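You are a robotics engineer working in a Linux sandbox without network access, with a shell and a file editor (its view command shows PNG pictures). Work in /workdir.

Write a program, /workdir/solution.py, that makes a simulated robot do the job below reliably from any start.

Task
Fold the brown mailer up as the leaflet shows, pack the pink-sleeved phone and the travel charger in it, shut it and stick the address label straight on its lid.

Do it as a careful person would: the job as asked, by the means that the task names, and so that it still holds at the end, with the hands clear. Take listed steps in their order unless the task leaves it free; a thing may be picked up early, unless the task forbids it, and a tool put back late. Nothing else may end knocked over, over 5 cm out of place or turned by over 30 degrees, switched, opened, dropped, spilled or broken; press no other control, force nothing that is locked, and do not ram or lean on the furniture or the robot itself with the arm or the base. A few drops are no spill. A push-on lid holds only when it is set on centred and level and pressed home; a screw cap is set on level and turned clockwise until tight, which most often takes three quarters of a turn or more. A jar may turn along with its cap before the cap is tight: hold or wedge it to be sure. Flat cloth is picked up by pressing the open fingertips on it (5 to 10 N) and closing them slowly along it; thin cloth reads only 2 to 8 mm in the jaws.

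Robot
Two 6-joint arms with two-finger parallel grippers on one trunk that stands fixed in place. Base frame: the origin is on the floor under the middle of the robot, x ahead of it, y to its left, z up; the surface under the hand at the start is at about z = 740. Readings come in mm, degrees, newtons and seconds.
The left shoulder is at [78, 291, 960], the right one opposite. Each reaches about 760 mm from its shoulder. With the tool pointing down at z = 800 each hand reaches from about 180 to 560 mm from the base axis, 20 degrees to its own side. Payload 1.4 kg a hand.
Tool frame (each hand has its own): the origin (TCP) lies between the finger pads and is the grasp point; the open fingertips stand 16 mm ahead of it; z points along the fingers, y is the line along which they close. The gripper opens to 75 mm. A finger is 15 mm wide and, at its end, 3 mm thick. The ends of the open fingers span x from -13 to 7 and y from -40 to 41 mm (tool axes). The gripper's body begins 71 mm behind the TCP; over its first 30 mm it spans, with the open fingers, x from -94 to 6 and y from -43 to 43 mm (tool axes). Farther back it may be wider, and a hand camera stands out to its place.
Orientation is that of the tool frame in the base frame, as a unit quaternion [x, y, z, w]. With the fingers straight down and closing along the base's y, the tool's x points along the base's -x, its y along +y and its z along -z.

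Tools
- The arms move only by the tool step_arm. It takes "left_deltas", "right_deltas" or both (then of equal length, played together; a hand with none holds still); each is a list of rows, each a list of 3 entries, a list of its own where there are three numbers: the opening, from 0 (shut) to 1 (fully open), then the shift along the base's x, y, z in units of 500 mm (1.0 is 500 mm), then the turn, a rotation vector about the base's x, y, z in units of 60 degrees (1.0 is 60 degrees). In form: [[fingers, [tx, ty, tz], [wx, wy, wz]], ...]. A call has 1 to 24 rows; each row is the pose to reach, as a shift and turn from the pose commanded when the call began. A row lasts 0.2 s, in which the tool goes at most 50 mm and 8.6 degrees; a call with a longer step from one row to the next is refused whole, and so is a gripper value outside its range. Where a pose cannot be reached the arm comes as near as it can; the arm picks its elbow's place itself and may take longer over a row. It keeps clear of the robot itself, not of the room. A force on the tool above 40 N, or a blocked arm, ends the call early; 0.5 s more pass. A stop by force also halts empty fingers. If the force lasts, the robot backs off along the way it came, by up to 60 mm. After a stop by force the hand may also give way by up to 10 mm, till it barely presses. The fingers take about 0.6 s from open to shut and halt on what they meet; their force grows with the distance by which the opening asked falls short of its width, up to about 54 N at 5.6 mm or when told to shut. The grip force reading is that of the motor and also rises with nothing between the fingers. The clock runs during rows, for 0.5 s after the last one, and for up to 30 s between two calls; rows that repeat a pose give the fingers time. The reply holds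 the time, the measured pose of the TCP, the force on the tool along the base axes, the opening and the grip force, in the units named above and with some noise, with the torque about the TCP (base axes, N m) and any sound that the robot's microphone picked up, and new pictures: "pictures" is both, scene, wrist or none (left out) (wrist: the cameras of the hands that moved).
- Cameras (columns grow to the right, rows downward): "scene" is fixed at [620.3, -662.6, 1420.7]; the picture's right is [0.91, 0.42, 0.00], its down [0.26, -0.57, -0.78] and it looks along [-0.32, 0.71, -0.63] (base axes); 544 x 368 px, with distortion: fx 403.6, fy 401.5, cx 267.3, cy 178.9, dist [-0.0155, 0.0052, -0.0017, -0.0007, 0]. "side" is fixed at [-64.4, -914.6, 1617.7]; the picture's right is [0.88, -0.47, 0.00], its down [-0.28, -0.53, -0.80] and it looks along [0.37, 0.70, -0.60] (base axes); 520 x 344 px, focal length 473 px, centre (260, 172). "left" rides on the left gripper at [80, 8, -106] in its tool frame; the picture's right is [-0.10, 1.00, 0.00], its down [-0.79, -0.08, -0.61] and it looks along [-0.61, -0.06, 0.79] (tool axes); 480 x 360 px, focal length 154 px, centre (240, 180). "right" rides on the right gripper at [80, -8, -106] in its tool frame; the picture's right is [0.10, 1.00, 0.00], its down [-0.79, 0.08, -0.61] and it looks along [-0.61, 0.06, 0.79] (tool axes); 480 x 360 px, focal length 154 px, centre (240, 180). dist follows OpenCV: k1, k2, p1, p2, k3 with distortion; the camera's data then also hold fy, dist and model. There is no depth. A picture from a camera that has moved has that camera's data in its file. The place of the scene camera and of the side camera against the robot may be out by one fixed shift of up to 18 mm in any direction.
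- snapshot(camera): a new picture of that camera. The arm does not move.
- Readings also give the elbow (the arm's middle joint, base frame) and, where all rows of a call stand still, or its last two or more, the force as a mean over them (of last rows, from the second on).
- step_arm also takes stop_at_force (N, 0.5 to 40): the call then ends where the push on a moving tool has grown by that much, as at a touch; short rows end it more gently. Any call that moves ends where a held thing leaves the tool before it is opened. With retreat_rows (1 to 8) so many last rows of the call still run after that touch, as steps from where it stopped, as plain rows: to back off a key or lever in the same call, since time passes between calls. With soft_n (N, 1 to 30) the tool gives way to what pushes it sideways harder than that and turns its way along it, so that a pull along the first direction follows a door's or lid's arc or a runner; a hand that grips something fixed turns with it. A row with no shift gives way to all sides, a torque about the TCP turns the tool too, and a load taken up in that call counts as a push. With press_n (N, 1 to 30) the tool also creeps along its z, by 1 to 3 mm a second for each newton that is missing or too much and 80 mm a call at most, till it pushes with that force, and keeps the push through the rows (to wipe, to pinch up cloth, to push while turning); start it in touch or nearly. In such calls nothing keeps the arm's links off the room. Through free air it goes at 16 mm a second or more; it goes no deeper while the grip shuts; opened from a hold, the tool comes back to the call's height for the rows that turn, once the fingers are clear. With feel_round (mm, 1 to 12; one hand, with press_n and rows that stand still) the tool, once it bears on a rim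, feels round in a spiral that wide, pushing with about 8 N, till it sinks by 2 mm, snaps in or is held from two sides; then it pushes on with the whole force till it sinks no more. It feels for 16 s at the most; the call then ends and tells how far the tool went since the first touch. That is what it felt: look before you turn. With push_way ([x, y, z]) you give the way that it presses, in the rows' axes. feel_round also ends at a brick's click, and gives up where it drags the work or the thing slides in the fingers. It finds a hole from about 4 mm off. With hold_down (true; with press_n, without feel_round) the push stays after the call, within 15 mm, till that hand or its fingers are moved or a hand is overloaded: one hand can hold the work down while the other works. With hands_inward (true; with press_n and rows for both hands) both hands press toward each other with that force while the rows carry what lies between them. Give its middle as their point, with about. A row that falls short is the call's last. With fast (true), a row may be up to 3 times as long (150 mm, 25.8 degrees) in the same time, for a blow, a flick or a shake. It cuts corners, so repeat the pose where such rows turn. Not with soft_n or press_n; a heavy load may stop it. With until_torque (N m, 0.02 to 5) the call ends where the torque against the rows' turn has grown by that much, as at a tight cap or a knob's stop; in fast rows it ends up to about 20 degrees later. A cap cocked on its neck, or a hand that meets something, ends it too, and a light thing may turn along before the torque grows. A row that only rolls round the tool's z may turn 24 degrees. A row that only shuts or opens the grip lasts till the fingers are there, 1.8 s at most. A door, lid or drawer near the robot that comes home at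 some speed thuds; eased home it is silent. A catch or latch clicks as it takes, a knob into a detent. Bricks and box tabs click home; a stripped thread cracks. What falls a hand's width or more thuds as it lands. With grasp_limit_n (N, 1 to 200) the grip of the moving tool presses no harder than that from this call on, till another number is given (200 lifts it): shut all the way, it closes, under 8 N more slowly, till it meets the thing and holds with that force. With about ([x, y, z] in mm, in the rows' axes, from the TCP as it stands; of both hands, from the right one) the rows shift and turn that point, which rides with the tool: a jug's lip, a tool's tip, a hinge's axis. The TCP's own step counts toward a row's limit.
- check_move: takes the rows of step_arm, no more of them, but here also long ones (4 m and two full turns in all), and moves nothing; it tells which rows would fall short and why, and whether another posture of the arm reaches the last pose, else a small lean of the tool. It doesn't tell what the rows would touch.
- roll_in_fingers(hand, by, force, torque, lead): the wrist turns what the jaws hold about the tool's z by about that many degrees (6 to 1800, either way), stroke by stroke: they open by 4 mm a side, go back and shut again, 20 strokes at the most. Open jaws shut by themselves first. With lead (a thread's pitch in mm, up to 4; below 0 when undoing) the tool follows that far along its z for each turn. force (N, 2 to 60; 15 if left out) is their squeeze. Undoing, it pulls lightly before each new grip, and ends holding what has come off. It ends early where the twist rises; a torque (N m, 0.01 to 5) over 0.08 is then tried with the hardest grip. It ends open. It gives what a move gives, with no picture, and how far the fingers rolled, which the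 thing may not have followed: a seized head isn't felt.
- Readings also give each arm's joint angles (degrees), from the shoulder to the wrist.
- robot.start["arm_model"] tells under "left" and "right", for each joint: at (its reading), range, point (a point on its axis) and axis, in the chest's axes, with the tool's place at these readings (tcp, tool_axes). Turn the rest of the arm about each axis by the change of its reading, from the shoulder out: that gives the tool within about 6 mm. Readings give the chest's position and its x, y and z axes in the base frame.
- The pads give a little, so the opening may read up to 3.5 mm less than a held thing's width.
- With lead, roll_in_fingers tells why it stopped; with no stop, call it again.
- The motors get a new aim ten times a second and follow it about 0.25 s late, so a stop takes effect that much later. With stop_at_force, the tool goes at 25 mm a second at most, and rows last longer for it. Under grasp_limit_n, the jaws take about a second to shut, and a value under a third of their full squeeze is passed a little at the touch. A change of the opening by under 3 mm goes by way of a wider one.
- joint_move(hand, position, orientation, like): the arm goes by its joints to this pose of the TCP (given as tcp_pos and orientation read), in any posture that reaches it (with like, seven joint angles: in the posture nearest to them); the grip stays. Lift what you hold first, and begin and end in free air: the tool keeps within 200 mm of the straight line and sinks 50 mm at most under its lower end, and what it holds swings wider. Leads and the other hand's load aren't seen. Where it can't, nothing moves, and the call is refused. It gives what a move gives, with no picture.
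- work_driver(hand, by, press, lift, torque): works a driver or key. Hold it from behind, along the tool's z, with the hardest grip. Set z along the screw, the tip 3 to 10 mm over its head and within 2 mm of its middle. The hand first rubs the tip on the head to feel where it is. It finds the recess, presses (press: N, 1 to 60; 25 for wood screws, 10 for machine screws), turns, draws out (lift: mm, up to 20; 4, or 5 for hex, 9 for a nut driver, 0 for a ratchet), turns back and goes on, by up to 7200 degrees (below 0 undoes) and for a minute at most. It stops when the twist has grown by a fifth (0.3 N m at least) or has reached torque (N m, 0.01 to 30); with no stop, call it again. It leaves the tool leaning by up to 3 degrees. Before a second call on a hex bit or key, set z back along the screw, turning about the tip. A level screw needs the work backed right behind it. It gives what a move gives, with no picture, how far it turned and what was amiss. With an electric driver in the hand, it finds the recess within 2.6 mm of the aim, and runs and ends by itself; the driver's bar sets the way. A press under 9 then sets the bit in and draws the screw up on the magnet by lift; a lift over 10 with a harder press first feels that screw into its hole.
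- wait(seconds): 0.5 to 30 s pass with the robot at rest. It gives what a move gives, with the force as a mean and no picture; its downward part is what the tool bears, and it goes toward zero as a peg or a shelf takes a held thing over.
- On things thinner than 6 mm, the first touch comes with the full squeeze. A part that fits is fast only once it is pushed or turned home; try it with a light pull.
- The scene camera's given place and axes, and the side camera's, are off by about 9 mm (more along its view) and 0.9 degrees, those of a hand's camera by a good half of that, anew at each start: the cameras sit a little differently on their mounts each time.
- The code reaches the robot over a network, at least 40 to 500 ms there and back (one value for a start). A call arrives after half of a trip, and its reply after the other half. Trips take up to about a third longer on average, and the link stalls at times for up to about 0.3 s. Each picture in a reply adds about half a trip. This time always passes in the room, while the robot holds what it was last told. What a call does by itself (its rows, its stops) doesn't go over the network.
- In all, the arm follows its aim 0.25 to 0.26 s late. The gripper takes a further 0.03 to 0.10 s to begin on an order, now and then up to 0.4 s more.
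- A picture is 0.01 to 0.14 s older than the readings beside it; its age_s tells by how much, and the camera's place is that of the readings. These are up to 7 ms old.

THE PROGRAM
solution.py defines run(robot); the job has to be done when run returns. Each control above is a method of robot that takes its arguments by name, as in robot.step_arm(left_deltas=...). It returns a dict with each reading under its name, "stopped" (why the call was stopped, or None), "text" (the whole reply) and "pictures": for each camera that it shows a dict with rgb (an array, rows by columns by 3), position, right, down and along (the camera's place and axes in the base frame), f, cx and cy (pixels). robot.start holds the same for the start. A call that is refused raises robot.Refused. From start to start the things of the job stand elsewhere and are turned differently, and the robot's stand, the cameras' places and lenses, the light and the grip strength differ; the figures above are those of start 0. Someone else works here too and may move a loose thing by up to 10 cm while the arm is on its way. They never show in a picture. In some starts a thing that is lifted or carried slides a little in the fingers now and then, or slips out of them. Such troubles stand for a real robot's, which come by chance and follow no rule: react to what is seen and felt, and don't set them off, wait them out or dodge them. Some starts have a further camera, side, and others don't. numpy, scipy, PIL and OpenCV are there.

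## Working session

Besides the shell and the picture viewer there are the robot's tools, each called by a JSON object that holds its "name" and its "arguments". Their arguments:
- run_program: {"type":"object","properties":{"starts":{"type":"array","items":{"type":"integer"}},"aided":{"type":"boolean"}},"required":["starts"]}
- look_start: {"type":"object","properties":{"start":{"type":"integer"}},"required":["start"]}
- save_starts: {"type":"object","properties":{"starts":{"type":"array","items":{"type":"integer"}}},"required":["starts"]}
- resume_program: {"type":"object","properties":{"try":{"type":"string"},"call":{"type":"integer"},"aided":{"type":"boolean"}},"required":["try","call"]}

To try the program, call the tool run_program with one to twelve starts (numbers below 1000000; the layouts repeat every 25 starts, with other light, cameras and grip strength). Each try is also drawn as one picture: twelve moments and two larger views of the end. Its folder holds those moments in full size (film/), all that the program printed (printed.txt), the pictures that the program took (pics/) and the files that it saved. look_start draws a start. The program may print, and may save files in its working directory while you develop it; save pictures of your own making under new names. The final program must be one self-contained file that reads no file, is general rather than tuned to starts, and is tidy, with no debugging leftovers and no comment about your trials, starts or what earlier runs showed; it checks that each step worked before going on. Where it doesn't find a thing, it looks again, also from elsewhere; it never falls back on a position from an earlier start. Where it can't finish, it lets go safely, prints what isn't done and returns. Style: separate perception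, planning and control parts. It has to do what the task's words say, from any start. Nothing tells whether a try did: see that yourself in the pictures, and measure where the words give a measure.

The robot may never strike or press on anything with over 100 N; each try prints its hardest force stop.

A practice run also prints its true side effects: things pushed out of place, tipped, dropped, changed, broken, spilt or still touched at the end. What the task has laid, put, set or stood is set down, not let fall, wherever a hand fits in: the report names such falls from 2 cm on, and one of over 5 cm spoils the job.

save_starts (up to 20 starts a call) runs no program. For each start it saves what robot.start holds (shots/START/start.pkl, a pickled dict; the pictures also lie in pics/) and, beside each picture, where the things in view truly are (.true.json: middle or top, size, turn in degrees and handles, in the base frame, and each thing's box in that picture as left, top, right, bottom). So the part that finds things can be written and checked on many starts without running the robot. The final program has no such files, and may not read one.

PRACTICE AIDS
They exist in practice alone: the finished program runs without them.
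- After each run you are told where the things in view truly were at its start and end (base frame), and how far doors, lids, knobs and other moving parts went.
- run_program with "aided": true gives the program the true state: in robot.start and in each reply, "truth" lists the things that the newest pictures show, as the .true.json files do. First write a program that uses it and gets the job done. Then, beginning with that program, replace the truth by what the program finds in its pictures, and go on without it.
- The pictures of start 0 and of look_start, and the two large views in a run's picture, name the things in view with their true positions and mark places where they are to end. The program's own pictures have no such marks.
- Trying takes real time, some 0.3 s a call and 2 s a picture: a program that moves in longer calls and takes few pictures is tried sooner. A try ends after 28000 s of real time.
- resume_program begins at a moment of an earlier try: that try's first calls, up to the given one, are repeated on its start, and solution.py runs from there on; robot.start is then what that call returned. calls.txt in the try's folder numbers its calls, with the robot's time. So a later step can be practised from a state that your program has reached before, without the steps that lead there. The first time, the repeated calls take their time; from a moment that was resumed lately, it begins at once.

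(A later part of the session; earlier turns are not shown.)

View /workdir/v/a.png

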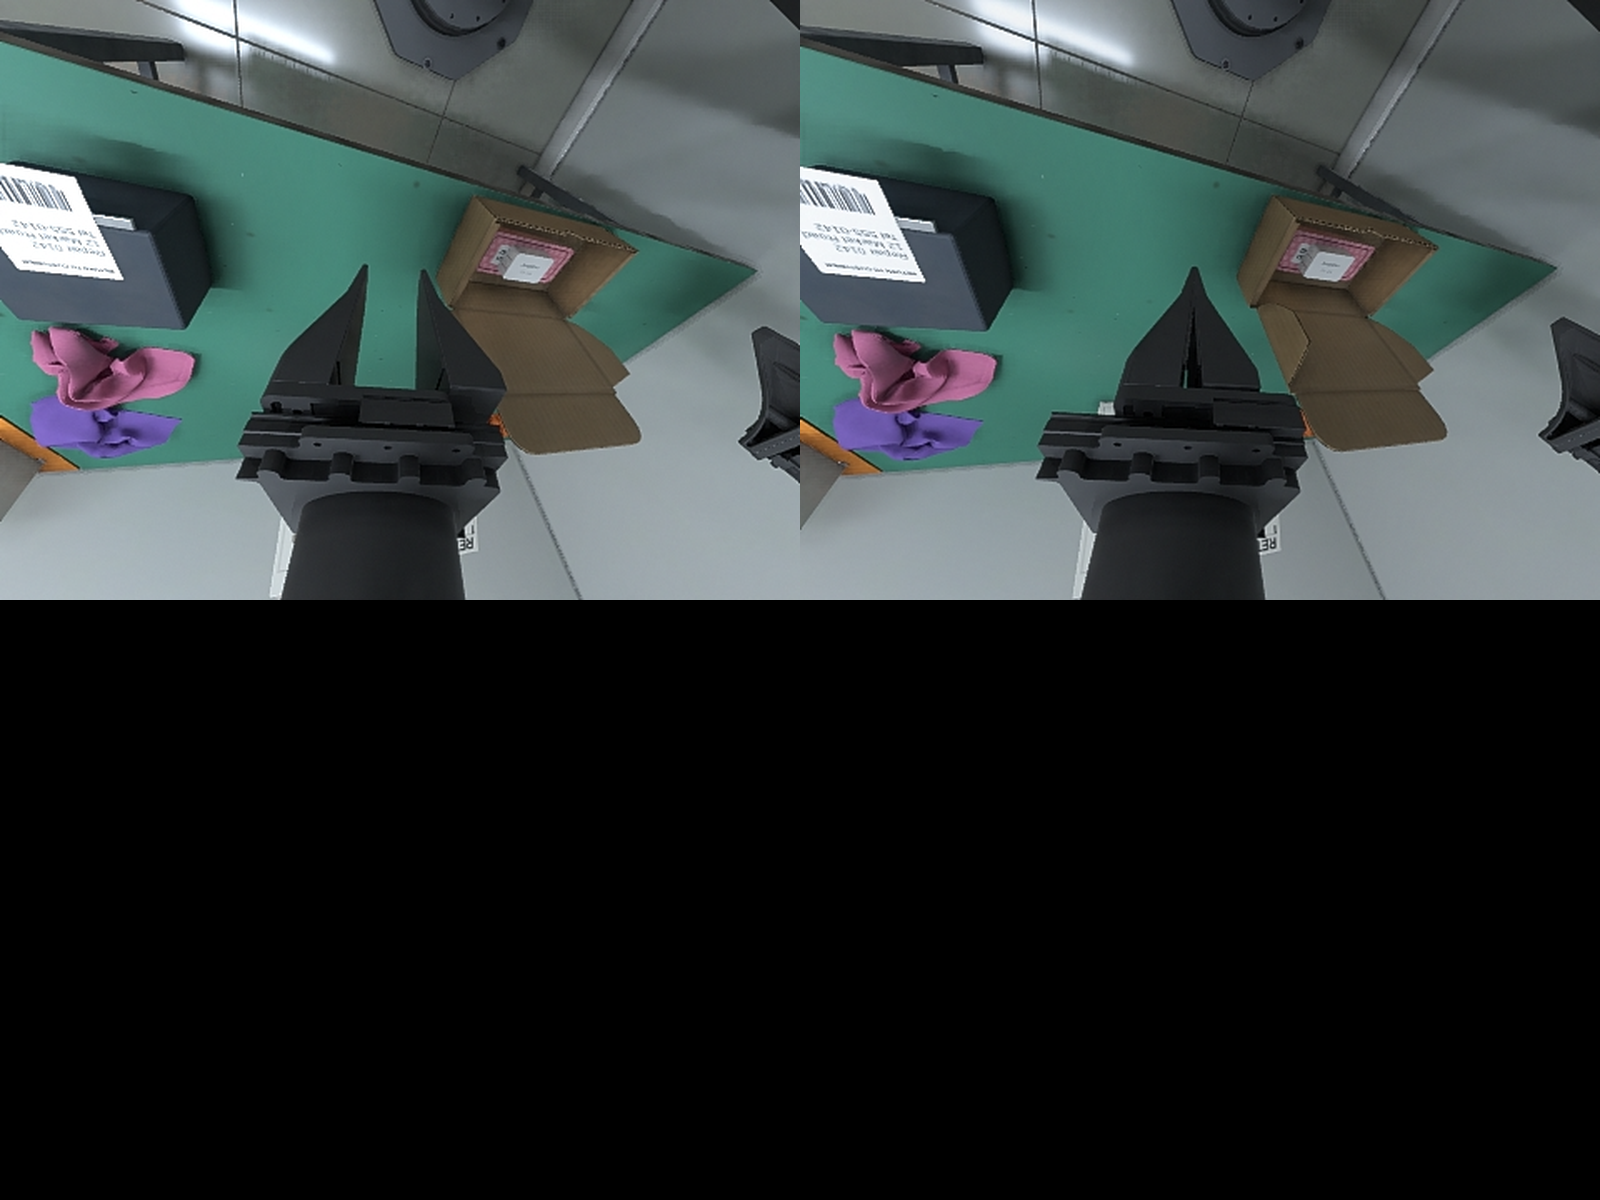

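```bash
cd /workdir && ls && wc -l src/*.py
```

```text
cal.pkl
clear.py
col.py
dims.py
dry.py
dv.py
ed.py
folded.pkl
geo.py
guard.py
hover.pkl
hull.py
lay.py
maps.pkl
mk.py
mont.py
o1
o2
opt.py
pics
poses.pkl
rect.py
runs
scan.py
shots
show_true.py
sight.pkl
sol_073.py
solution.py
sr.py
src
src_bak1
src_bak2
src_bak3
src_bak4
src_bak5
src_bak6
src_bak7
src_bak8
src_bak9
start0
summ.py
t1.py
t10.py
t11.py
t12.py
t13.py
t14.py
t15.py
t16.py
t17.py
t18.py
t19.py
t2.py
t20.py
t21.py
t22.py
t3.py
t30.py
t31.py
t32.py
t33.py
t34.py
t35.py
t36.py
t37.py
t4.py
t40.py
t41.py
t42.py
t43.py
t44.py
t45.py
t46.py
t47.py
t48.py
t49.py
t5.py
t50.py
t51.py
t52.py
t53.py
t54.py
t55.py
t56.py
t57.py
t58.py
t59.py
t6.py
t60.py
t61.py
t62.py
t63.py
t64.py
t65.py
t66.py
t67.py
t68.py
t69.py
t7.py
t70.py
t71.py
t72.py
t73.py
t8.py
t9.py
tb.py
things.pkl
v
    98 src/00_head.py
   127 src/10_model.py
   404 src/20_see.py
   319 src/30_arm.py
   221 src/40_plan.py
   104 src/45_route.py
   194 src/50_bench.py
   582 src/55_moves.py
   293 src/60_job.py
    68 src/ctl0.py
    94 src/dev.py
    13 src/e1.py
    17 src/e2.py
    16 src/e3.py
    17 src/e4.py
    25 src/e5.py
    21 src/e6.py
    16 src/x1.py
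    21 src/x10.py
    15 src/x11.py
    24 src/x12.py
    15 src/x13.py
    16 src/x14.py
     8 src/x15.py
     5 src/x16.py
     3 src/x17.py
    11 src/x18.py
     6 src/x19.py
    15 src/x2.py
    10 src/x20.py
    26 src/x21.py
     6 src/x22.py
     4 src/x23.py
    14 src/x24.py
    20 src/x25.py
     2 src/x26.py
    12 src/x3.py
     2 src/x30.py
     2 src/x31.py
     8 src/x32.py
     3 src/x33.py
     7 src/x34.py
     3 src/x35.py
    25 src/x36.py
     6 src/x37.py
     4 src/x38.py
    26 src/x39.py
    17 src/x4.py
    19 src/x5.py
     9 src/x6.py
    20 src/x7.py
    21 src/x8.py
    19 src/x9.py
  3053 total
```

```bash
cd /workdir && cat src/60_job.py
```

```text
# ============================================================================ the job

def angles(crease, *values):
    return [{crease: angle} for angle in values]


class Job(Moves):
    """The steps of the job. Each acts, looks whether it worked, and tries again if not."""

    def attempt(self, name, step):
        """Run a step; after trouble, leave the hands clear and say what went wrong."""
        try:
            step(self)
            return True
        except Trouble as trouble:
            print(f"could not {name}: {trouble}")
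            self.back_off()
            if self.table:
                with suppress(Trouble):
                    self.inspect()
            return False

    @contextmanager
    def trying(self):
        """Guards a move that may be tried again: after trouble the hands are drawn clear."""
        try:
            yield
        except Trouble as trouble:
            print(f"trying again: {trouble}")
            self.back_off()

    def achieve(self, station, act, choices, done, tries=4):
        """Bring the mailer to a station and act on it till the pictures show that it is done."""
        for _ in range(tries):
            if done(self.mailer.folds):
                break
            self.bring(station)
            with self.trying():
                act()
            self.inspect(*choices)
        if not done(self.mailer.folds):
            raise Trouble(f"the card did not stay folded in {tries} tries")

    def bring(self, station):
        """Slide the mailer to a station: in a cage while it is flat, later by its front wall."""
        goal = np.array(stations(self.table, self.feeder)[station], float)
        for attempt in range(9):
            place, flat = self.mailer.place, self.mailer.folds["front"] < 60
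            leniency = 1 + 0.15 * attempt
            if np.linalg.norm(goal[:2] - place[:2]) < 10 * leniency and abs(wrap(goal[2] - place[2])) < 3.5 * leniency:
                return
            with self.trying():
                if flat:
                    self.slide(goal)
                else:
                    self.carry(-1 if goal[1] + place[1] > 150 else 1, goal)
            self.inspect()
        raise Trouble("the mailer does not follow the hands")

    def slide(self, goal):
        """Move the flat blank toward a place, with as much room between hand and feeder as there is."""
        for margin in (32, 14, -1):
            slide = Slide(self.table, self.feeder, self.mailer.place, goal, margin)
            cage, places = slide.first_stroke()
            print('   slide', margin, cage, len(places), len(slide.places), places[-1:]) #dev
            if len(places) > 1:
                self.make_room(slide)
                return self.shove(cage, places)
        raise Trouble("the hands reach no two opposite corners of the blank")

    def make_room(self, slide):
        """Put the phone and the charger aside if they lie where the blank is going to be."""
        places = stations(self.table, self.feeder)

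        def needed(margin):
            return (slide.swept(margin) | footprint(Mailer(places["sides"]).outlines(), margin + 18)
                    | footprint(Mailer(places["back"]).outlines() + Mailer(places["ears"]).outlines(), margin + 4))

        for kind in (PHONE, CHARGER):
            if np.any(needed(10) & (paint([self.things[kind].outline()]) > 0)):
                self.put_aside(kind, needed(24))

    def put_aside(self, kind, taken):
        other = self.things[CHARGER if kind is PHONE else PHONE]
        places = parking_places(self.table, taken | footprint([other.outline()], 16), self.things[kind])
        if not self.transfer(kind, [Thing(kind, np.add(place, (0, 0, end))) for place in places[:8] for end in (0, 180)], LEANS, 50):
            raise Trouble(f"the left hand does not reach the {kind.name}")

    def transfer(self, kind, goals, leans, height):
        """Move the phone or the charger to the first of these places that the left hand can take it to."""
        for _ in range(6):
            thing = self.things[kind]
            options = ((grasp, goal) for grasp in grasps(kind, leans) if self.can_grasp(thing, grasp)
                       for goal in goals if self.can_grasp(goal, grasp))
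            grasp, goal = next(options, (None, None))
            if grasp is None:
                return False
            try:
                self.park(1)
                self.travel(-1, Stop(shift(0, 0, 70 + 2 * min(thing.foot, 10)) @ thing.pose @ grasp, OPEN))
                if self.look_again(kind):
                    self.pick(self.things[kind], grasp)
                    self.put(goal, grasp, height)
                    self.things[kind] = goal
                    self.look_again(kind)
                    return True
            except Trouble as trouble:
                print(f"trying again: {trouble}")
                if isinstance(trouble, OutOfReach):
                    self.barred.append(self.rig["left"].goal)
                self.recover(kind, grasp)
                if self.packed(kind):
                    return True
        raise Trouble(f"the {kind.name} could not be moved")

    def can_grasp(self, thing, grasp):
        pose = thing.pose @ grasp
        barred = any(np.linalg.norm(difference(pose, other) * (1, 1, 0, 2, 2, 2)) < 16 for other in self.barred)
        return not barred and self.leeway(-1, [shift(0, 0, z) @ pose for z in (0, 70)]) > 5

    def look_again(self, kind):
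        """Find a thing anew from where the hand for it is; tells whether it lies about where it was thought to."""
        view, thing = self.rig.look("right" if kind is LABEL else "left"), self.things[kind]
        fit = Fit([view], thing, (8, 8, 6), reaches=(10, 6, 3, 3))
        print('   again', kind.name, fit.model.place - thing.place, fit.inliers, round(fit.share, 2), round(fit.found, 2)) #dev
        if fit.inliers > 40 and fit.share > (0.6 if self.packed(kind) else 0.8) and shows(view, fit.model):
            self.things[kind] = fit.model
            return True
        self.locate(kind, [view])
        return False

    def locate(self, kind, views=()):
        """Find a thing on the table, or else in the open mailer."""
        try:
            self.search(kind, views)
        except Trouble:
            if kind is LABEL or self.mailer.folds["outer", 1] < 80:
                raise
            self.inspect()
            self.travel(-1, self.at(-1, 0, 0, CARRY_HEIGHT, 90, 5, gap=OPEN))
            view = self.rig.look("left")
            fit = find_thing(view, kind, self.foot_in_mailer(kind))
            if not fit:
                raise
            self.things[kind] = fit.model

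    def recover(self, kind, grasp):
        """After trouble with the phone or the charger: put it back if it is still held, and look for it."""
        if abs(self.rig["left"].gap - kind.size[1]) < 4:
            with suppress(Trouble):
                self.put(self.things[kind], grasp, CARRY_HEIGHT)
        self.back_off()
        self.locate(kind)

    def fold_front(self):
        self.achieve("front", lambda: self.raise_front(1),
                     [angles("front", 0, 15, 26, 40, 55, 70, 85), angles(("front_ear", 1), -42, -28, -14, 0, 20, 35),
                      angles(("front_ear", -1), -42, -28, -14, 0)],
                     lambda folds: folds["front"] > 68)

    def fold_back(self):
        self.achieve("back", lambda: self.raise_back(1),
                     [angles("back", 0, 12, 24, 40, 52, 66, 76, 85), angles(("back_ear", 1), -28, -14, 0, 20, 35),
                      angles(("back_ear", -1), -28, -14, 0)],
                     lambda folds: folds["back"] > 74)

    def fold_ears(self):
        for wall, side in (("front", -1), ("front", 1), ("back", 1), ("back", -1)):
            ear = (wall + "_ear", side)
            self.achieve("ears", lambda: self.fold_ear(side, wall), [angles(ear, *range(-40, 96, 15))],
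                         lambda folds: folds[ear] > 68)

    def fold_sides(self):
        for side in (-1, 1):
            if side not in self.locked:
                self.fold_side(side)
                self.locked.add(side)

    def fold_side(self, side):
        """Roll a side wall over the ears; both of its tabs click as they go home."""
        def roll():
            self.rig.clicks = 0
            self.roll_side(side)
            self.lock_side(side)

        creases = [(name, side) for name in SIDE_CREASES]
        states = [dict(zip(creases, folds)) for folds in ((0, 0, 0), (20, 0, 0), (45, 0, 0), (50, 45, 10), (52, 48, 38),
                                                          (52, 46, 64), (15, 48, 64), (90, 90, 90))]
        self.achieve("sides", roll, [states], lambda folds: folds["outer", side] > 80, tries=2)
        for along in (-8, -26, 0):
            self.press_home(side, along)
            if self.rig.clicks >= 2:
                break
        self.park(side)

    def packed(self, kind):
        """Whether a thing lies in the mailer and leaves room for the wings and the tuck flap."""
        corners = apply(inv(self.mailer.pose), self.things[kind].outline())
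        return bool(np.all(np.abs(corners[:, :2]) < (WING_U - 5, HALF_V - 7)))

    def foot_in_mailer(self, kind):
        return CARD + PHONE.size[2] * (kind is CHARGER and self.packed(PHONE))

    def pack(self):
        """Lay the phone in the middle of the mailer and the charger on it."""
        for kind in (PHONE, CHARGER):
            for _ in range(4):
                if self.packed(kind):
                    break
                self.bring("packing")
                place = (*apply(self.mailer.pose, (0, -1, 0))[:2], self.mailer.place[2])
                goals = [Thing(kind, np.add(place, (0, 0, end)), self.foot_in_mailer(kind)) for end in (0, 180)]
                if not self.transfer(kind, goals, LEANS[:1], CARRY_HEIGHT):
                    self.put_aside(kind, footprint(self.mailer.outlines(), 40))
                self.inspect()
                print('   packed', kind.name, apply(inv(self.mailer.pose), self.things[kind].pose[:3, 3]), wrap(self.things[kind].place[2] - self.mailer.place[2], 180)) #dev
            if not self.packed(kind):
                raise Trouble(f"the {kind.name} does not lie in the mailer")

    def fold_wings(self):
        for side in (1, -1):
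            self.achieve("lid", lambda: self.fold_wing(side), [angles(("wing", side), 0, 25, 50, 70, 92)],
                         lambda folds: folds["wing", side] > 75)

    def shut(self):
        def close():
            self.crank_tuck(1)
            self.shut_lid(-1)

        states = [{"back": back, "lid": lid, "tuck": tuck} for back, lid, tuck in
                  ((85, 0, 0), (85, 0, 38), (88, 22, 50), (89, 35, 55), (90, 51, 47), (90, 70, 90), (90, 90, 90))]
        self.achieve("lid", close, [states], lambda folds: folds["lid"] > 82)

    def take_label(self):
        """Draw the label off the feeder; returns the turns of the hand that holds it."""
        def reach(turns):
            return self.leeway(1, [label.pose @ label_stance(v, z, 50, *turns) for v, z in ((-58, 40), (-41, -9), (0, 85))])

        for _ in range(4):
            label = self.search(LABEL)
            turns = next((turns for turns in LABEL_TURNS if reach(turns) > 7), max(LABEL_TURNS, key=reach))
            print('   label turns', turns, reach(turns)) #dev
            for _ in range(3):
                if turns[1] < 0 and self.mailer.place[2] < -68:
                    self.swing_box(np.array([404.0, 20, -62]))
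                    self.inspect()
            self.travel(1, Stop(label.pose @ label_stance(-58, 40, 50, *turns), 50))
            if self.look_again(LABEL):
                self.peel_label(self.things[LABEL], turns)
                if not shows(self.rig.look("right"), self.things[LABEL]):
                    return turns
        raise Trouble("the label does not come off the feeder")

    def label_on_lid(self):
        """The label's place in the mailer's frame (u, v and its turn), or None if it is not on the lid."""
        views = self.inspect()
        label = Thing(LABEL, (*apply(self.mailer.pose, (LABEL_U, 0, 0))[:2], self.mailer.place[2]), LID_TOP - 2)
        fit = Fit(views, label, (12, 12, 8), reaches=(12, 7, 4, 3))
        place = (*apply(inv(self.mailer.pose), fit.model.pose[:3, 3])[:2], wrap(fit.model.place[2] - self.mailer.place[2]))
        print('   label on lid', np.array(place), fit.inliers, fit.share) #dev
        return place if fit.inliers > 40 else None

    def place_label(self):
        for _ in range(2):
            with self.trying():
                self.lay_label(self.take_label()[1:])
            if self.label_on_lid():
                return
        raise Trouble("the label is not on the lid")

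    def press_label(self):
        place = self.label_on_lid()
        if place:
            self.wipe_label(*place[:2])
            place = self.label_on_lid()
        if not place or abs(place[2]) > 10:
            raise Trouble("the label does not sit straight on the lid")

    STEPS = [("find the things", Bench.survey), ("fold up the front wall", fold_front), ("fold up the back wall", fold_back),
             ("fold in the ears", fold_ears), ("fold the side walls", fold_sides), ("pack the phone and the charger", pack),
             ("fold the lid's wings", fold_wings), ("shut the lid", shut), ("lay the label on the lid", place_label),
             ("press the label down", press_label)]


def run(robot):
    job = Job(robot)
    for number, (name, step) in enumerate(Job.STEPS):
        if not any(job.attempt(name, step) for _ in range(2)):
            print("Not done: " + "; ".join(name for name, _ in Job.STEPS[number:]) + ".")
            return
    print("The mailer is folded, packed, shut and labelled.")
```

```bash
cd /workdir && cat src/55_moves.py | sed -n 1,300p
```

```text
# ============================================================================ the moves

class Moves(Bench):
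    """The single moves by which the hands work on the things."""

    def hold(self, side, u, v, force, turns, z=CARD):
        """Press the mailer down with the shut fingers."""
        self.travel(side, self.at(side, u, v, max(90, z + 30), *turns, gap=0), self.at(side, u, v, z + 7, *turns, step=BRISK),
                    self.at(side, u, v, z, *turns, step=SLOW, push=(0, 0, -force)))

    def lift_off(self, side, height=90.0):
        hand = self.rig[SIDE_HAND[side]]
        here = hand.pose
        self.rig.move({hand.name: [Stop(here, None, BRISK), Stop(shift(0, 0, height) @ here, None, BRISK)]})

    def shove(self, cage, places):
        """Lead the flat blank through these places between the shut fingertips of both hands."""
        seats, level = dict(zip(SIDE_HAND, cage)), dict.fromkeys(SIDE_HAND, 0.0)
        places = [places[0]] + [p for a, b in zip(places, places[1:])
                                for p in np.linspace(a, b, int(np.linalg.norm((b - a) * (1, 1, 3.2)) / 8) + 2)[1:]]

        def stop(side, place, out=0.0, rise=0.0, step=SLOW, push=(0, 0, 0)):
            return Stop(shift(0, 0, level[side] + rise) @ seat_pose(side, place, seats[side], out), 0, step, push)

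        def caging(side, place, before):
            tip, last, other = (seat_pose(s, p, seats[s])[:3, 3] for s, p in ((side, place), (side, before), (-side, place)))
            way = unit(tip - last)
            return stop(side, place, step=30, push=1.5 * unit(other - tip) + (1.2 + 0.6 * max(0, way[0])) * way - (0, 0, 2))

        def both(stops):
            self.rig.move({name: stops(side) for side, name in SIDE_HAND.items()})

        for side in seats:
            self.travel(side, stop(side, places[0], 12, 60, FAST), stop(side, places[0], 12, 7, BRISK))
        self.rig.settle(*HANDS)
        both(lambda side: stop(side, places[0], 12, 0, 3, (0, 0, -2)))
        tell(self, 'down', *HANDS)
        level.update({side: np.clip(self.rig[name].place[2] - TABLE_Z, -4, 0) for side, name in SIDE_HAND.items()})
        both(lambda side: caging(side, places[0], places[0])._replace(step=3))
        tell(self, 'caged', *HANDS)
        both(lambda side: [caging(side, place, before) for before, place in zip(places, places[1:])])
        self.mailer.place = np.array([*places[-1][:2], wrap(places[-1][2])])
        tell(self, 'slid', *HANDS)
        for _ in range(2):
            lagging = [hand for hand in self.rig.hands.values() if hand.lag > 7]
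            if lagging:
                self.rig.move({hand.name: Stop(hand.goal, 0, SLOW, hand.push + (hand.force - hand.push) * (0.4, 0.4, 0)) for hand in lagging})
                tell(self, 'more', *HANDS)
        both(lambda side: [stop(side, places[-1], 6), stop(side, places[-1], 8, 50, BRISK)])

    def scoop(self, side, edge, angle, push, lift, turns, finger):
        """Lift a flat flap by pressing a finger's pad against its edge; it stays part of the way up."""
        hand = self.rig[SIDE_HAND[side]]

        def stop(fold, out, rise=0.0, **more):
            return self.at(side, *edge.point(fold, out, -rise), *turns(fold), gap=2 * abs(finger), finger=finger, **more)

        def bearing(fold, share, step):
            return stop(fold, -0.5, -0.5, step=step, push=edge.force(fold, push, lift * share))

        self.travel(side, stop(0, 7, 50), stop(0, 7, 6, step=BRISK))
        self.rig.settle(hand.name)
        self.rig.move({hand.name: stop(0, 7, -0.5, step=3, push=(0, 0, -3))})
        self.rig.move({hand.name: [stop(0, -0.5, -0.5, step=2.5, push=edge.force(0, 3, -2.5)),
                                   stop(0, -0.5, -0.5, step=4, push=edge.force(0, push, -2.5))]})
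        tell(self, 'edge', hand.name)
        self.rig.move({hand.name: [bearing(a, min(1, a / 8), 4) for a in np.linspace(1, angle, 24)]})
        tell(self, 'lifted', hand.name)
        if hand.lag > 14:
            self.lift_off(side, 30)
            return False
        rest = rest_angle(angle)
        self.rig.move({hand.name: [bearing(a, (a - rest) / (angle - rest), BRISK) for a in sweep(angle, rest)]
                       + [stop(rest, 0, step=BRISK), stop(rest, 15, step=BRISK)]})
        return True

    def crank(self, side, wall, angle):
        """Take a raised ear between the fingers and turn its wall up by it."""
        name, sense = SIDE_HAND[side], 1 if wall == "back" else -1
        ear, lean = (wall + "_ear", 1), 40
        x, first = (-20, -14) if wall == "back" else (30, 14)
        rim, grip = Swing(ear, x, 52, ear), Swing(ear, x, 38, wall, {ear: 90 - lean})
        axis, v = np.array([sind(lean), 0, cosd(lean)]), grip.point(0)[1]

        def stop(point, gap, fold=0, step=SLOW, push=(0, 0, 0)):
            turns = turns_of(rx(sense * fold) @ ry(lean) @ rx(first))
            return self.at(side, *point, *turns, gap=gap, finger=max(gap, CARD) / 2, step=step, push=push)

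        self.rig.move({name: [stop((158, v, 30), 24, step=FAST), stop((155, v, 6), 24, step=BRISK), stop((139, v, 6), 24)]
                       + [stop(rim.point(a) - depth * axis, 24, push=rim.force(a, 0.5, lift))
                          for a, depth, lift in ((22, 11, 0.5), (35, 12, 1.2), (48, 14, 1.2))]})
        tell(self, 'in', name)
        self.rig.move({name: [stop(grip.point(0), 0)] * 2})
        tell(self, 'pinch', name)
        self.rig.move({name: [stop(grip.point(a), 0, a, 8) for a in sweep(0, angle, 6)]})
        tell(self, 'crank', name)
        rest = rest_angle(angle)
        self.rig.move({name: [stop(grip.point(a), 0, a, BRISK) for a in sweep(angle, rest)]
                       + [stop(grip.point(rest), 24, rest, 3), stop(grip.point(rest, 25, 12), 24, rest, 10)]})

    def flatten(self, side, wall, fold):
        """Press back down the ear by which a wall was raised."""
        ear, sense = (wall + "_ear", 1), 1 if wall == "back" else -1
        spot = Swing(ear, -sense * 14, 42, ear, {wall: fold})

        def stop(fold, above, push=0.0, step=BRISK):
            return self.at(side, *spot.point(fold, 0, -CARD - above), 0, 10, 15, gap=0, step=step, push=(0, 0, -push))

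        self.rig.move({SIDE_HAND[side]: [stop(30, 25, step=FAST), stop(26, 0), stop(12, 0, 1.5, SLOW), stop(-3, 0, 3, SLOW),
                                         stop(-3, 0, 3), stop(10, 10), stop(10, 50, step=FAST)]})

    def push_round(self, side, contact, start, end, force, limit, inward=0.0):
        """Push a raised flap on round its crease with the shut fingers, then let it spring back.

        contact(angle) gives the edge that the fingers reach past, by how much, and the hand's turns.
        The force follows what the flap needs, up to the limit. Returns the angle reached.
        """
        hand = self.rig[SIDE_HAND[side]]

        def stop(fold, push=0.0, step=10):
            edge, depth, turns = contact(fold)
            frame, point = edge.frame(fold), edge.behind(fold, turns, depth)
            way, axis = frame[:3, 2], -stance(1, 0, 0, 0, *turns)[:3, 2]
            grip = -inward * max(0, way @ axis) * unit(axis - way * (way @ axis))
            return self.at(side, *point, *turns, gap=0, step=step, push=push * (way + grip))

        grid = np.arange(start - 10, 186.0)
        track = np.array([stop(a).pose[:3, 3] for a in grid])
        aim = reached = start
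        for _ in range(20):
            last, aim = aim, min(end, max(aim, reached + (18 if reached < 100 else 12)))
            self.rig.move({hand.name: [stop(a, force * min(1, (a - start) / (8 + 0.8 * start)))
                                       for a in sweep(last, aim, 7)[1 if aim > last else 0:]]})
            gaps = np.linalg.norm(track - hand.place, axis=1)
            reached = grid[gaps.argmin()]
            lag = (hand.goal[:3, 3] - hand.place) @ unit(stop(aim, 1).push)
            tell(self, 'round %.0f/%.0f ff %.1f lag %.0f' % (reached, aim, force, lag), hand.name)
            if gaps.min() > 22 or lag < -22:
                raise Trouble("the finger left its way round the crease")
            if reached >= end - 3 or (force >= limit and (aim - reached > 6 or aim == last)):
                break
            force = min(limit, force * (1 + np.clip((aim - reached) / 40, -0.2, 0.4 if reached > 130 else 0.2)))
        rest = rest_angle(reached)
        self.rig.move({hand.name: [stop(a, force * max(0, (a - rest) / (reached - rest)) ** 2, BRISK)
                                   for a in sweep(reached, rest - 8)]})
        return reached

    def tip_up(self, side, wall, angle, rest):
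        """Start the flat front or back wall on its way by one of its ears."""
        ear = (wall + "_ear", 1)
        edge = Swing(ear, 24 if wall == "front" else -24, 52, ear)
        if self.mailer.folds[ear[0], side] < 12 and not any(
                self.scoop(side, edge, 36, 7, 1.3, lambda a: (0, 5, 8), 22) for _ in range(3)):
            raise Trouble(f"the ear of the {wall} wall slips off the finger")
        self.crank(side, wall, angle)
        self.flatten(side, wall, rest)
        self.mailer.folds.update({wall: rest, (ear[0], side): 0})

    def raise_front(self, side):
        """Fold the front wall so far over that it springs back upright, while the other hand holds the base."""
        name, folds = SIDE_HAND[side], self.mailer.folds
        edge, turns = Swing("front", -48, WALL, "front"), (90, 35, -25)

        def behind(fold, depth, clear=0.0, step=8, push=0.0):
            return self.at(side, *edge.behind(fold, turns, depth, clear), *turns, gap=0, step=step, push=(0, push, 0))

        self.hold(-side, 70, 25, 25, (90, 35, -5))
        if folds["front"] < 9:
            self.tip_up(side, "front", 42, 15)
        self.travel(side, self.at(side, 48, -135, 60, *turns, gap=0))
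        if folds["front"] < 22:
            u, v, z = edge.behind(13, turns, 10)
            self.rig.move({name: [self.at(side, u, v - 10, z, *turns, step=BRISK), behind(13, 10, 0, SLOW, 2)]})
            self.push_round(side, lambda a: (edge, 10, turns), 13, 52, 4.3, 5, 1.5)
            folds["front"] = 24
        start = folds["front"] - 2
        self.rig.move({name: [behind(start, 10, 8), behind(start, 18, 6), behind(start, 18)]})
        self.push_round(side, lambda a: (edge, np.interp(a, (70, 110), (18, 8)), turns), start, 161, 5, 16, 1.0)
        folds.update({"front": 86, ("front_ear", -1): -30, ("front_ear", 1): -30})
        self.lift_off(side)
        self.park(side)
        self.lift_off(-side)

    def raise_back(self, side):
        """Fold the back wall, first by the edge of a wing and then by its own, till it springs back upright."""
        name, folds = SIDE_HAND[side], self.mailer.folds
        wing, wall, wall_turns = Swing(("wing", 1), -78, 48, "back"), Swing("back", 78, 49, "back"), (0, -12, 55)

        def by_wall(fold):
            return wall, 0, [np.interp(fold, (112, 138), ends) for ends in zip(wall_turns, (8, -25, 32))]

        def by_wing(fold):
            return wing, 14, (0, 10, np.interp(fold, (14, 35), (47, 55)))

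        def under_wing(fold, depth, step, roll=None):
            turns = by_wing(fold)[2]
            return self.at(side, *wing.behind(fold, turns, depth, 4), *turns[:2], roll or turns[2], gap=0, step=step)

        holding = False
        if folds["back"] < 30:
            self.hold(-side, 50, 10, 25, (90, 35, 0))
            holding = True
        if folds["back"] < 12:
            self.tip_up(side, "back", 60, 24)
        if folds["back"] < 55:
            first = max(14, folds["back"] - 10)
            self.travel(side, under_wing(first, -18, FAST, 41), under_wing(first, 14, 10))
        if holding:
            self.push_round(side, by_wing, 14, 80, 2.2, 3)
            folds["back"] = 40
            self.lift_off(-side)
        self.hold(-side, 150, 20, 28, (0, 10, 25))
        if folds["back"] < 55:
            self.push_round(side, by_wing, folds["back"] - 6, 130, 1.8, 3)
            self.rig.move({name: under_wing(55, -10, BRISK)})
            folds["back"] = 66
        u, v, z = wall.behind(55, wall_turns, 0)
        self.travel(side, self.at(side, 124, v + 15, z + 25, *wall_turns, gap=0, step=BRISK), self.at(side, u, v, z, *wall_turns, step=10))
        self.push_round(side, by_wall, 60, 158, 4.5, 19)
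        self.rig.move({name: self.at(side, 150, 95, 90, *wall_turns, step=BRISK)})
        folds.update({"back": 85, ("back_ear", -1): -15, ("back_ear", 1): -15})
        self.park(side)
        self.lift_off(-side)

    def carry(self, side, place):
        """Take the raised front wall between the fingers and slide the mailer to a new place."""
        hand, grip = self.rig[SIDE_HAND[side]], Swing("front", -45, WALL - 12, "front")

        def stop(fold, gap, step):
            return self.at(side, *grip.point(fold, 0, -CARD / 2), 90, 15, 0, gap=gap, step=step)

        fold = self.mailer.folds["front"]
        self.park(-side, y=side * max(side * place[1], side * self.mailer.place[1]))
        self.travel(side, raised(stop(fold, 30, FAST), 45), stop(fold, 30, BRISK))
        self.rig.move({hand.name: [stop(88, 0, SLOW)] * 2})
        tell(self, 'pinch', hand.name)
        start, stops = self.mailer.place.copy(), []
        for share in np.linspace(0, 1, 6)[1:]:
            self.mailer.place[:] = start + share * (np.array(place) - start)
            stops.append(stop(88, 0, 10))
        self.rig.move({hand.name: stops})
        tell(self, 'carried', hand.name)
        lag = (hand.goal[:3, 3] - hand.place) * (1, 1, 0)
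        if np.linalg.norm(lag) > 4:
            self.rig.move({hand.name: Stop(shift(*lag) @ hand.goal, 0, SLOW)})
        self.let_go(side, 30, 50)

    def fold_ear(self, side, wall, angle=168):
        """Push an ear round with the shut fingers, so far that it springs back to a right angle."""
        ear, folds = (wall + "_ear", 1), {wall: 89}
        start = self.mailer.folds[ear[0], side]
        edge, depth = (Swing(ear, 46, 39, ear, folds), 20) if wall == "front" else (Swing(ear, -42, 42, ear, folds), 18)

        def stop(fold, push=0.0, step=10, depth=depth, clear=0.0):
            turns = (90, np.interp(fold, (60, 120), (25, 33)), 0) if wall == "front" else (-30, 45, np.interp(fold, (60, 120), (48, 25)))
            return self.at(side, *edge.behind(fold, turns, depth, clear), *turns, gap=0, step=step,
                           push=edge.force(fold, 0, push))

        name = SIDE_HAND[side]
        self.clamp(-side, wall)
        first = max(start - 14, -48 if wall == "front" else -36)
        self.travel(side, stop(first, 0, FAST, -50, 3), stop(first, 0, BRISK, clear=3))
        tell(self, 'behind', name)
        self.rig.move({name: [stop(a, 1.4) for a in sweep(start, angle)]})
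        tell(self, 'ear', name)
        rest = rest_angle(angle)
        self.rig.move({name: [stop(a, 0, BRISK) for a in sweep(angle, rest - 10, 15)] + [raised(stop(rest - 10, 0, FAST), 45)]})
        self.mailer.folds[ear[0], side] = rest
        self.park(side)
        self.let_go(-side, 34 if wall == "front" else 60)

    def clamp(self, side, wall, force=8.0):
        """Hold the front wall, or the back wall with the lid above it, upright and press the mailer down."""
        name = SIDE_HAND[side]
        grip, lean, gap = ((Swing("front", -72, WALL - 11, wall), 38, 34) if wall == "front"
                           else (Swing("tuck", 68, TUCK - 14, wall), 52, OPEN))

        def stop(fold, rise, gap, step, push=0.0):
            return raised(self.at(side, *grip.point(fold, 0, -CARD / 2), 90, lean, 0, gap=gap, step=step,
                                  push=(0, 0, -push)), rise)

        fold = self.mailer.folds[wall]
        self.travel(side, backed(stop(fold, 10, gap, FAST), 40), stop(fold, 0, gap, BRISK))
        self.rig.move({name: [stop(89, 0, 12, SLOW)] + [stop(89, 0, 0, SLOW)] * 2})
        self.rig.move({name: stop(89, 0, 0, SLOW, force)})
        tell(self, 'clamped', name)

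    def let_go(self, side, gap=50, rise=0.0):
        hand = self.rig[SIDE_HAND[side]]
        here = Stop(hand.pose, None, BRISK)
        self.rig.move({hand.name: [here] + [here._replace(gap=gap)] * 3 + [raised(here, rise) if rise else backed(here, 40)]})

    def roll_side(self, side):
        """Raise a side flap and roll its inner panel over the ears, till the wall stands between the fingers."""
        name, pitch, roll, x = SIDE_HAND[side], 28, 30, 25
        folds = [self.mailer.folds[crease, side] for crease in SIDE_CREASES]
        edge, turns = Swing(("inner", 1), x, INNER + 2.5, ("outer", 1)), (0, pitch, roll)
```

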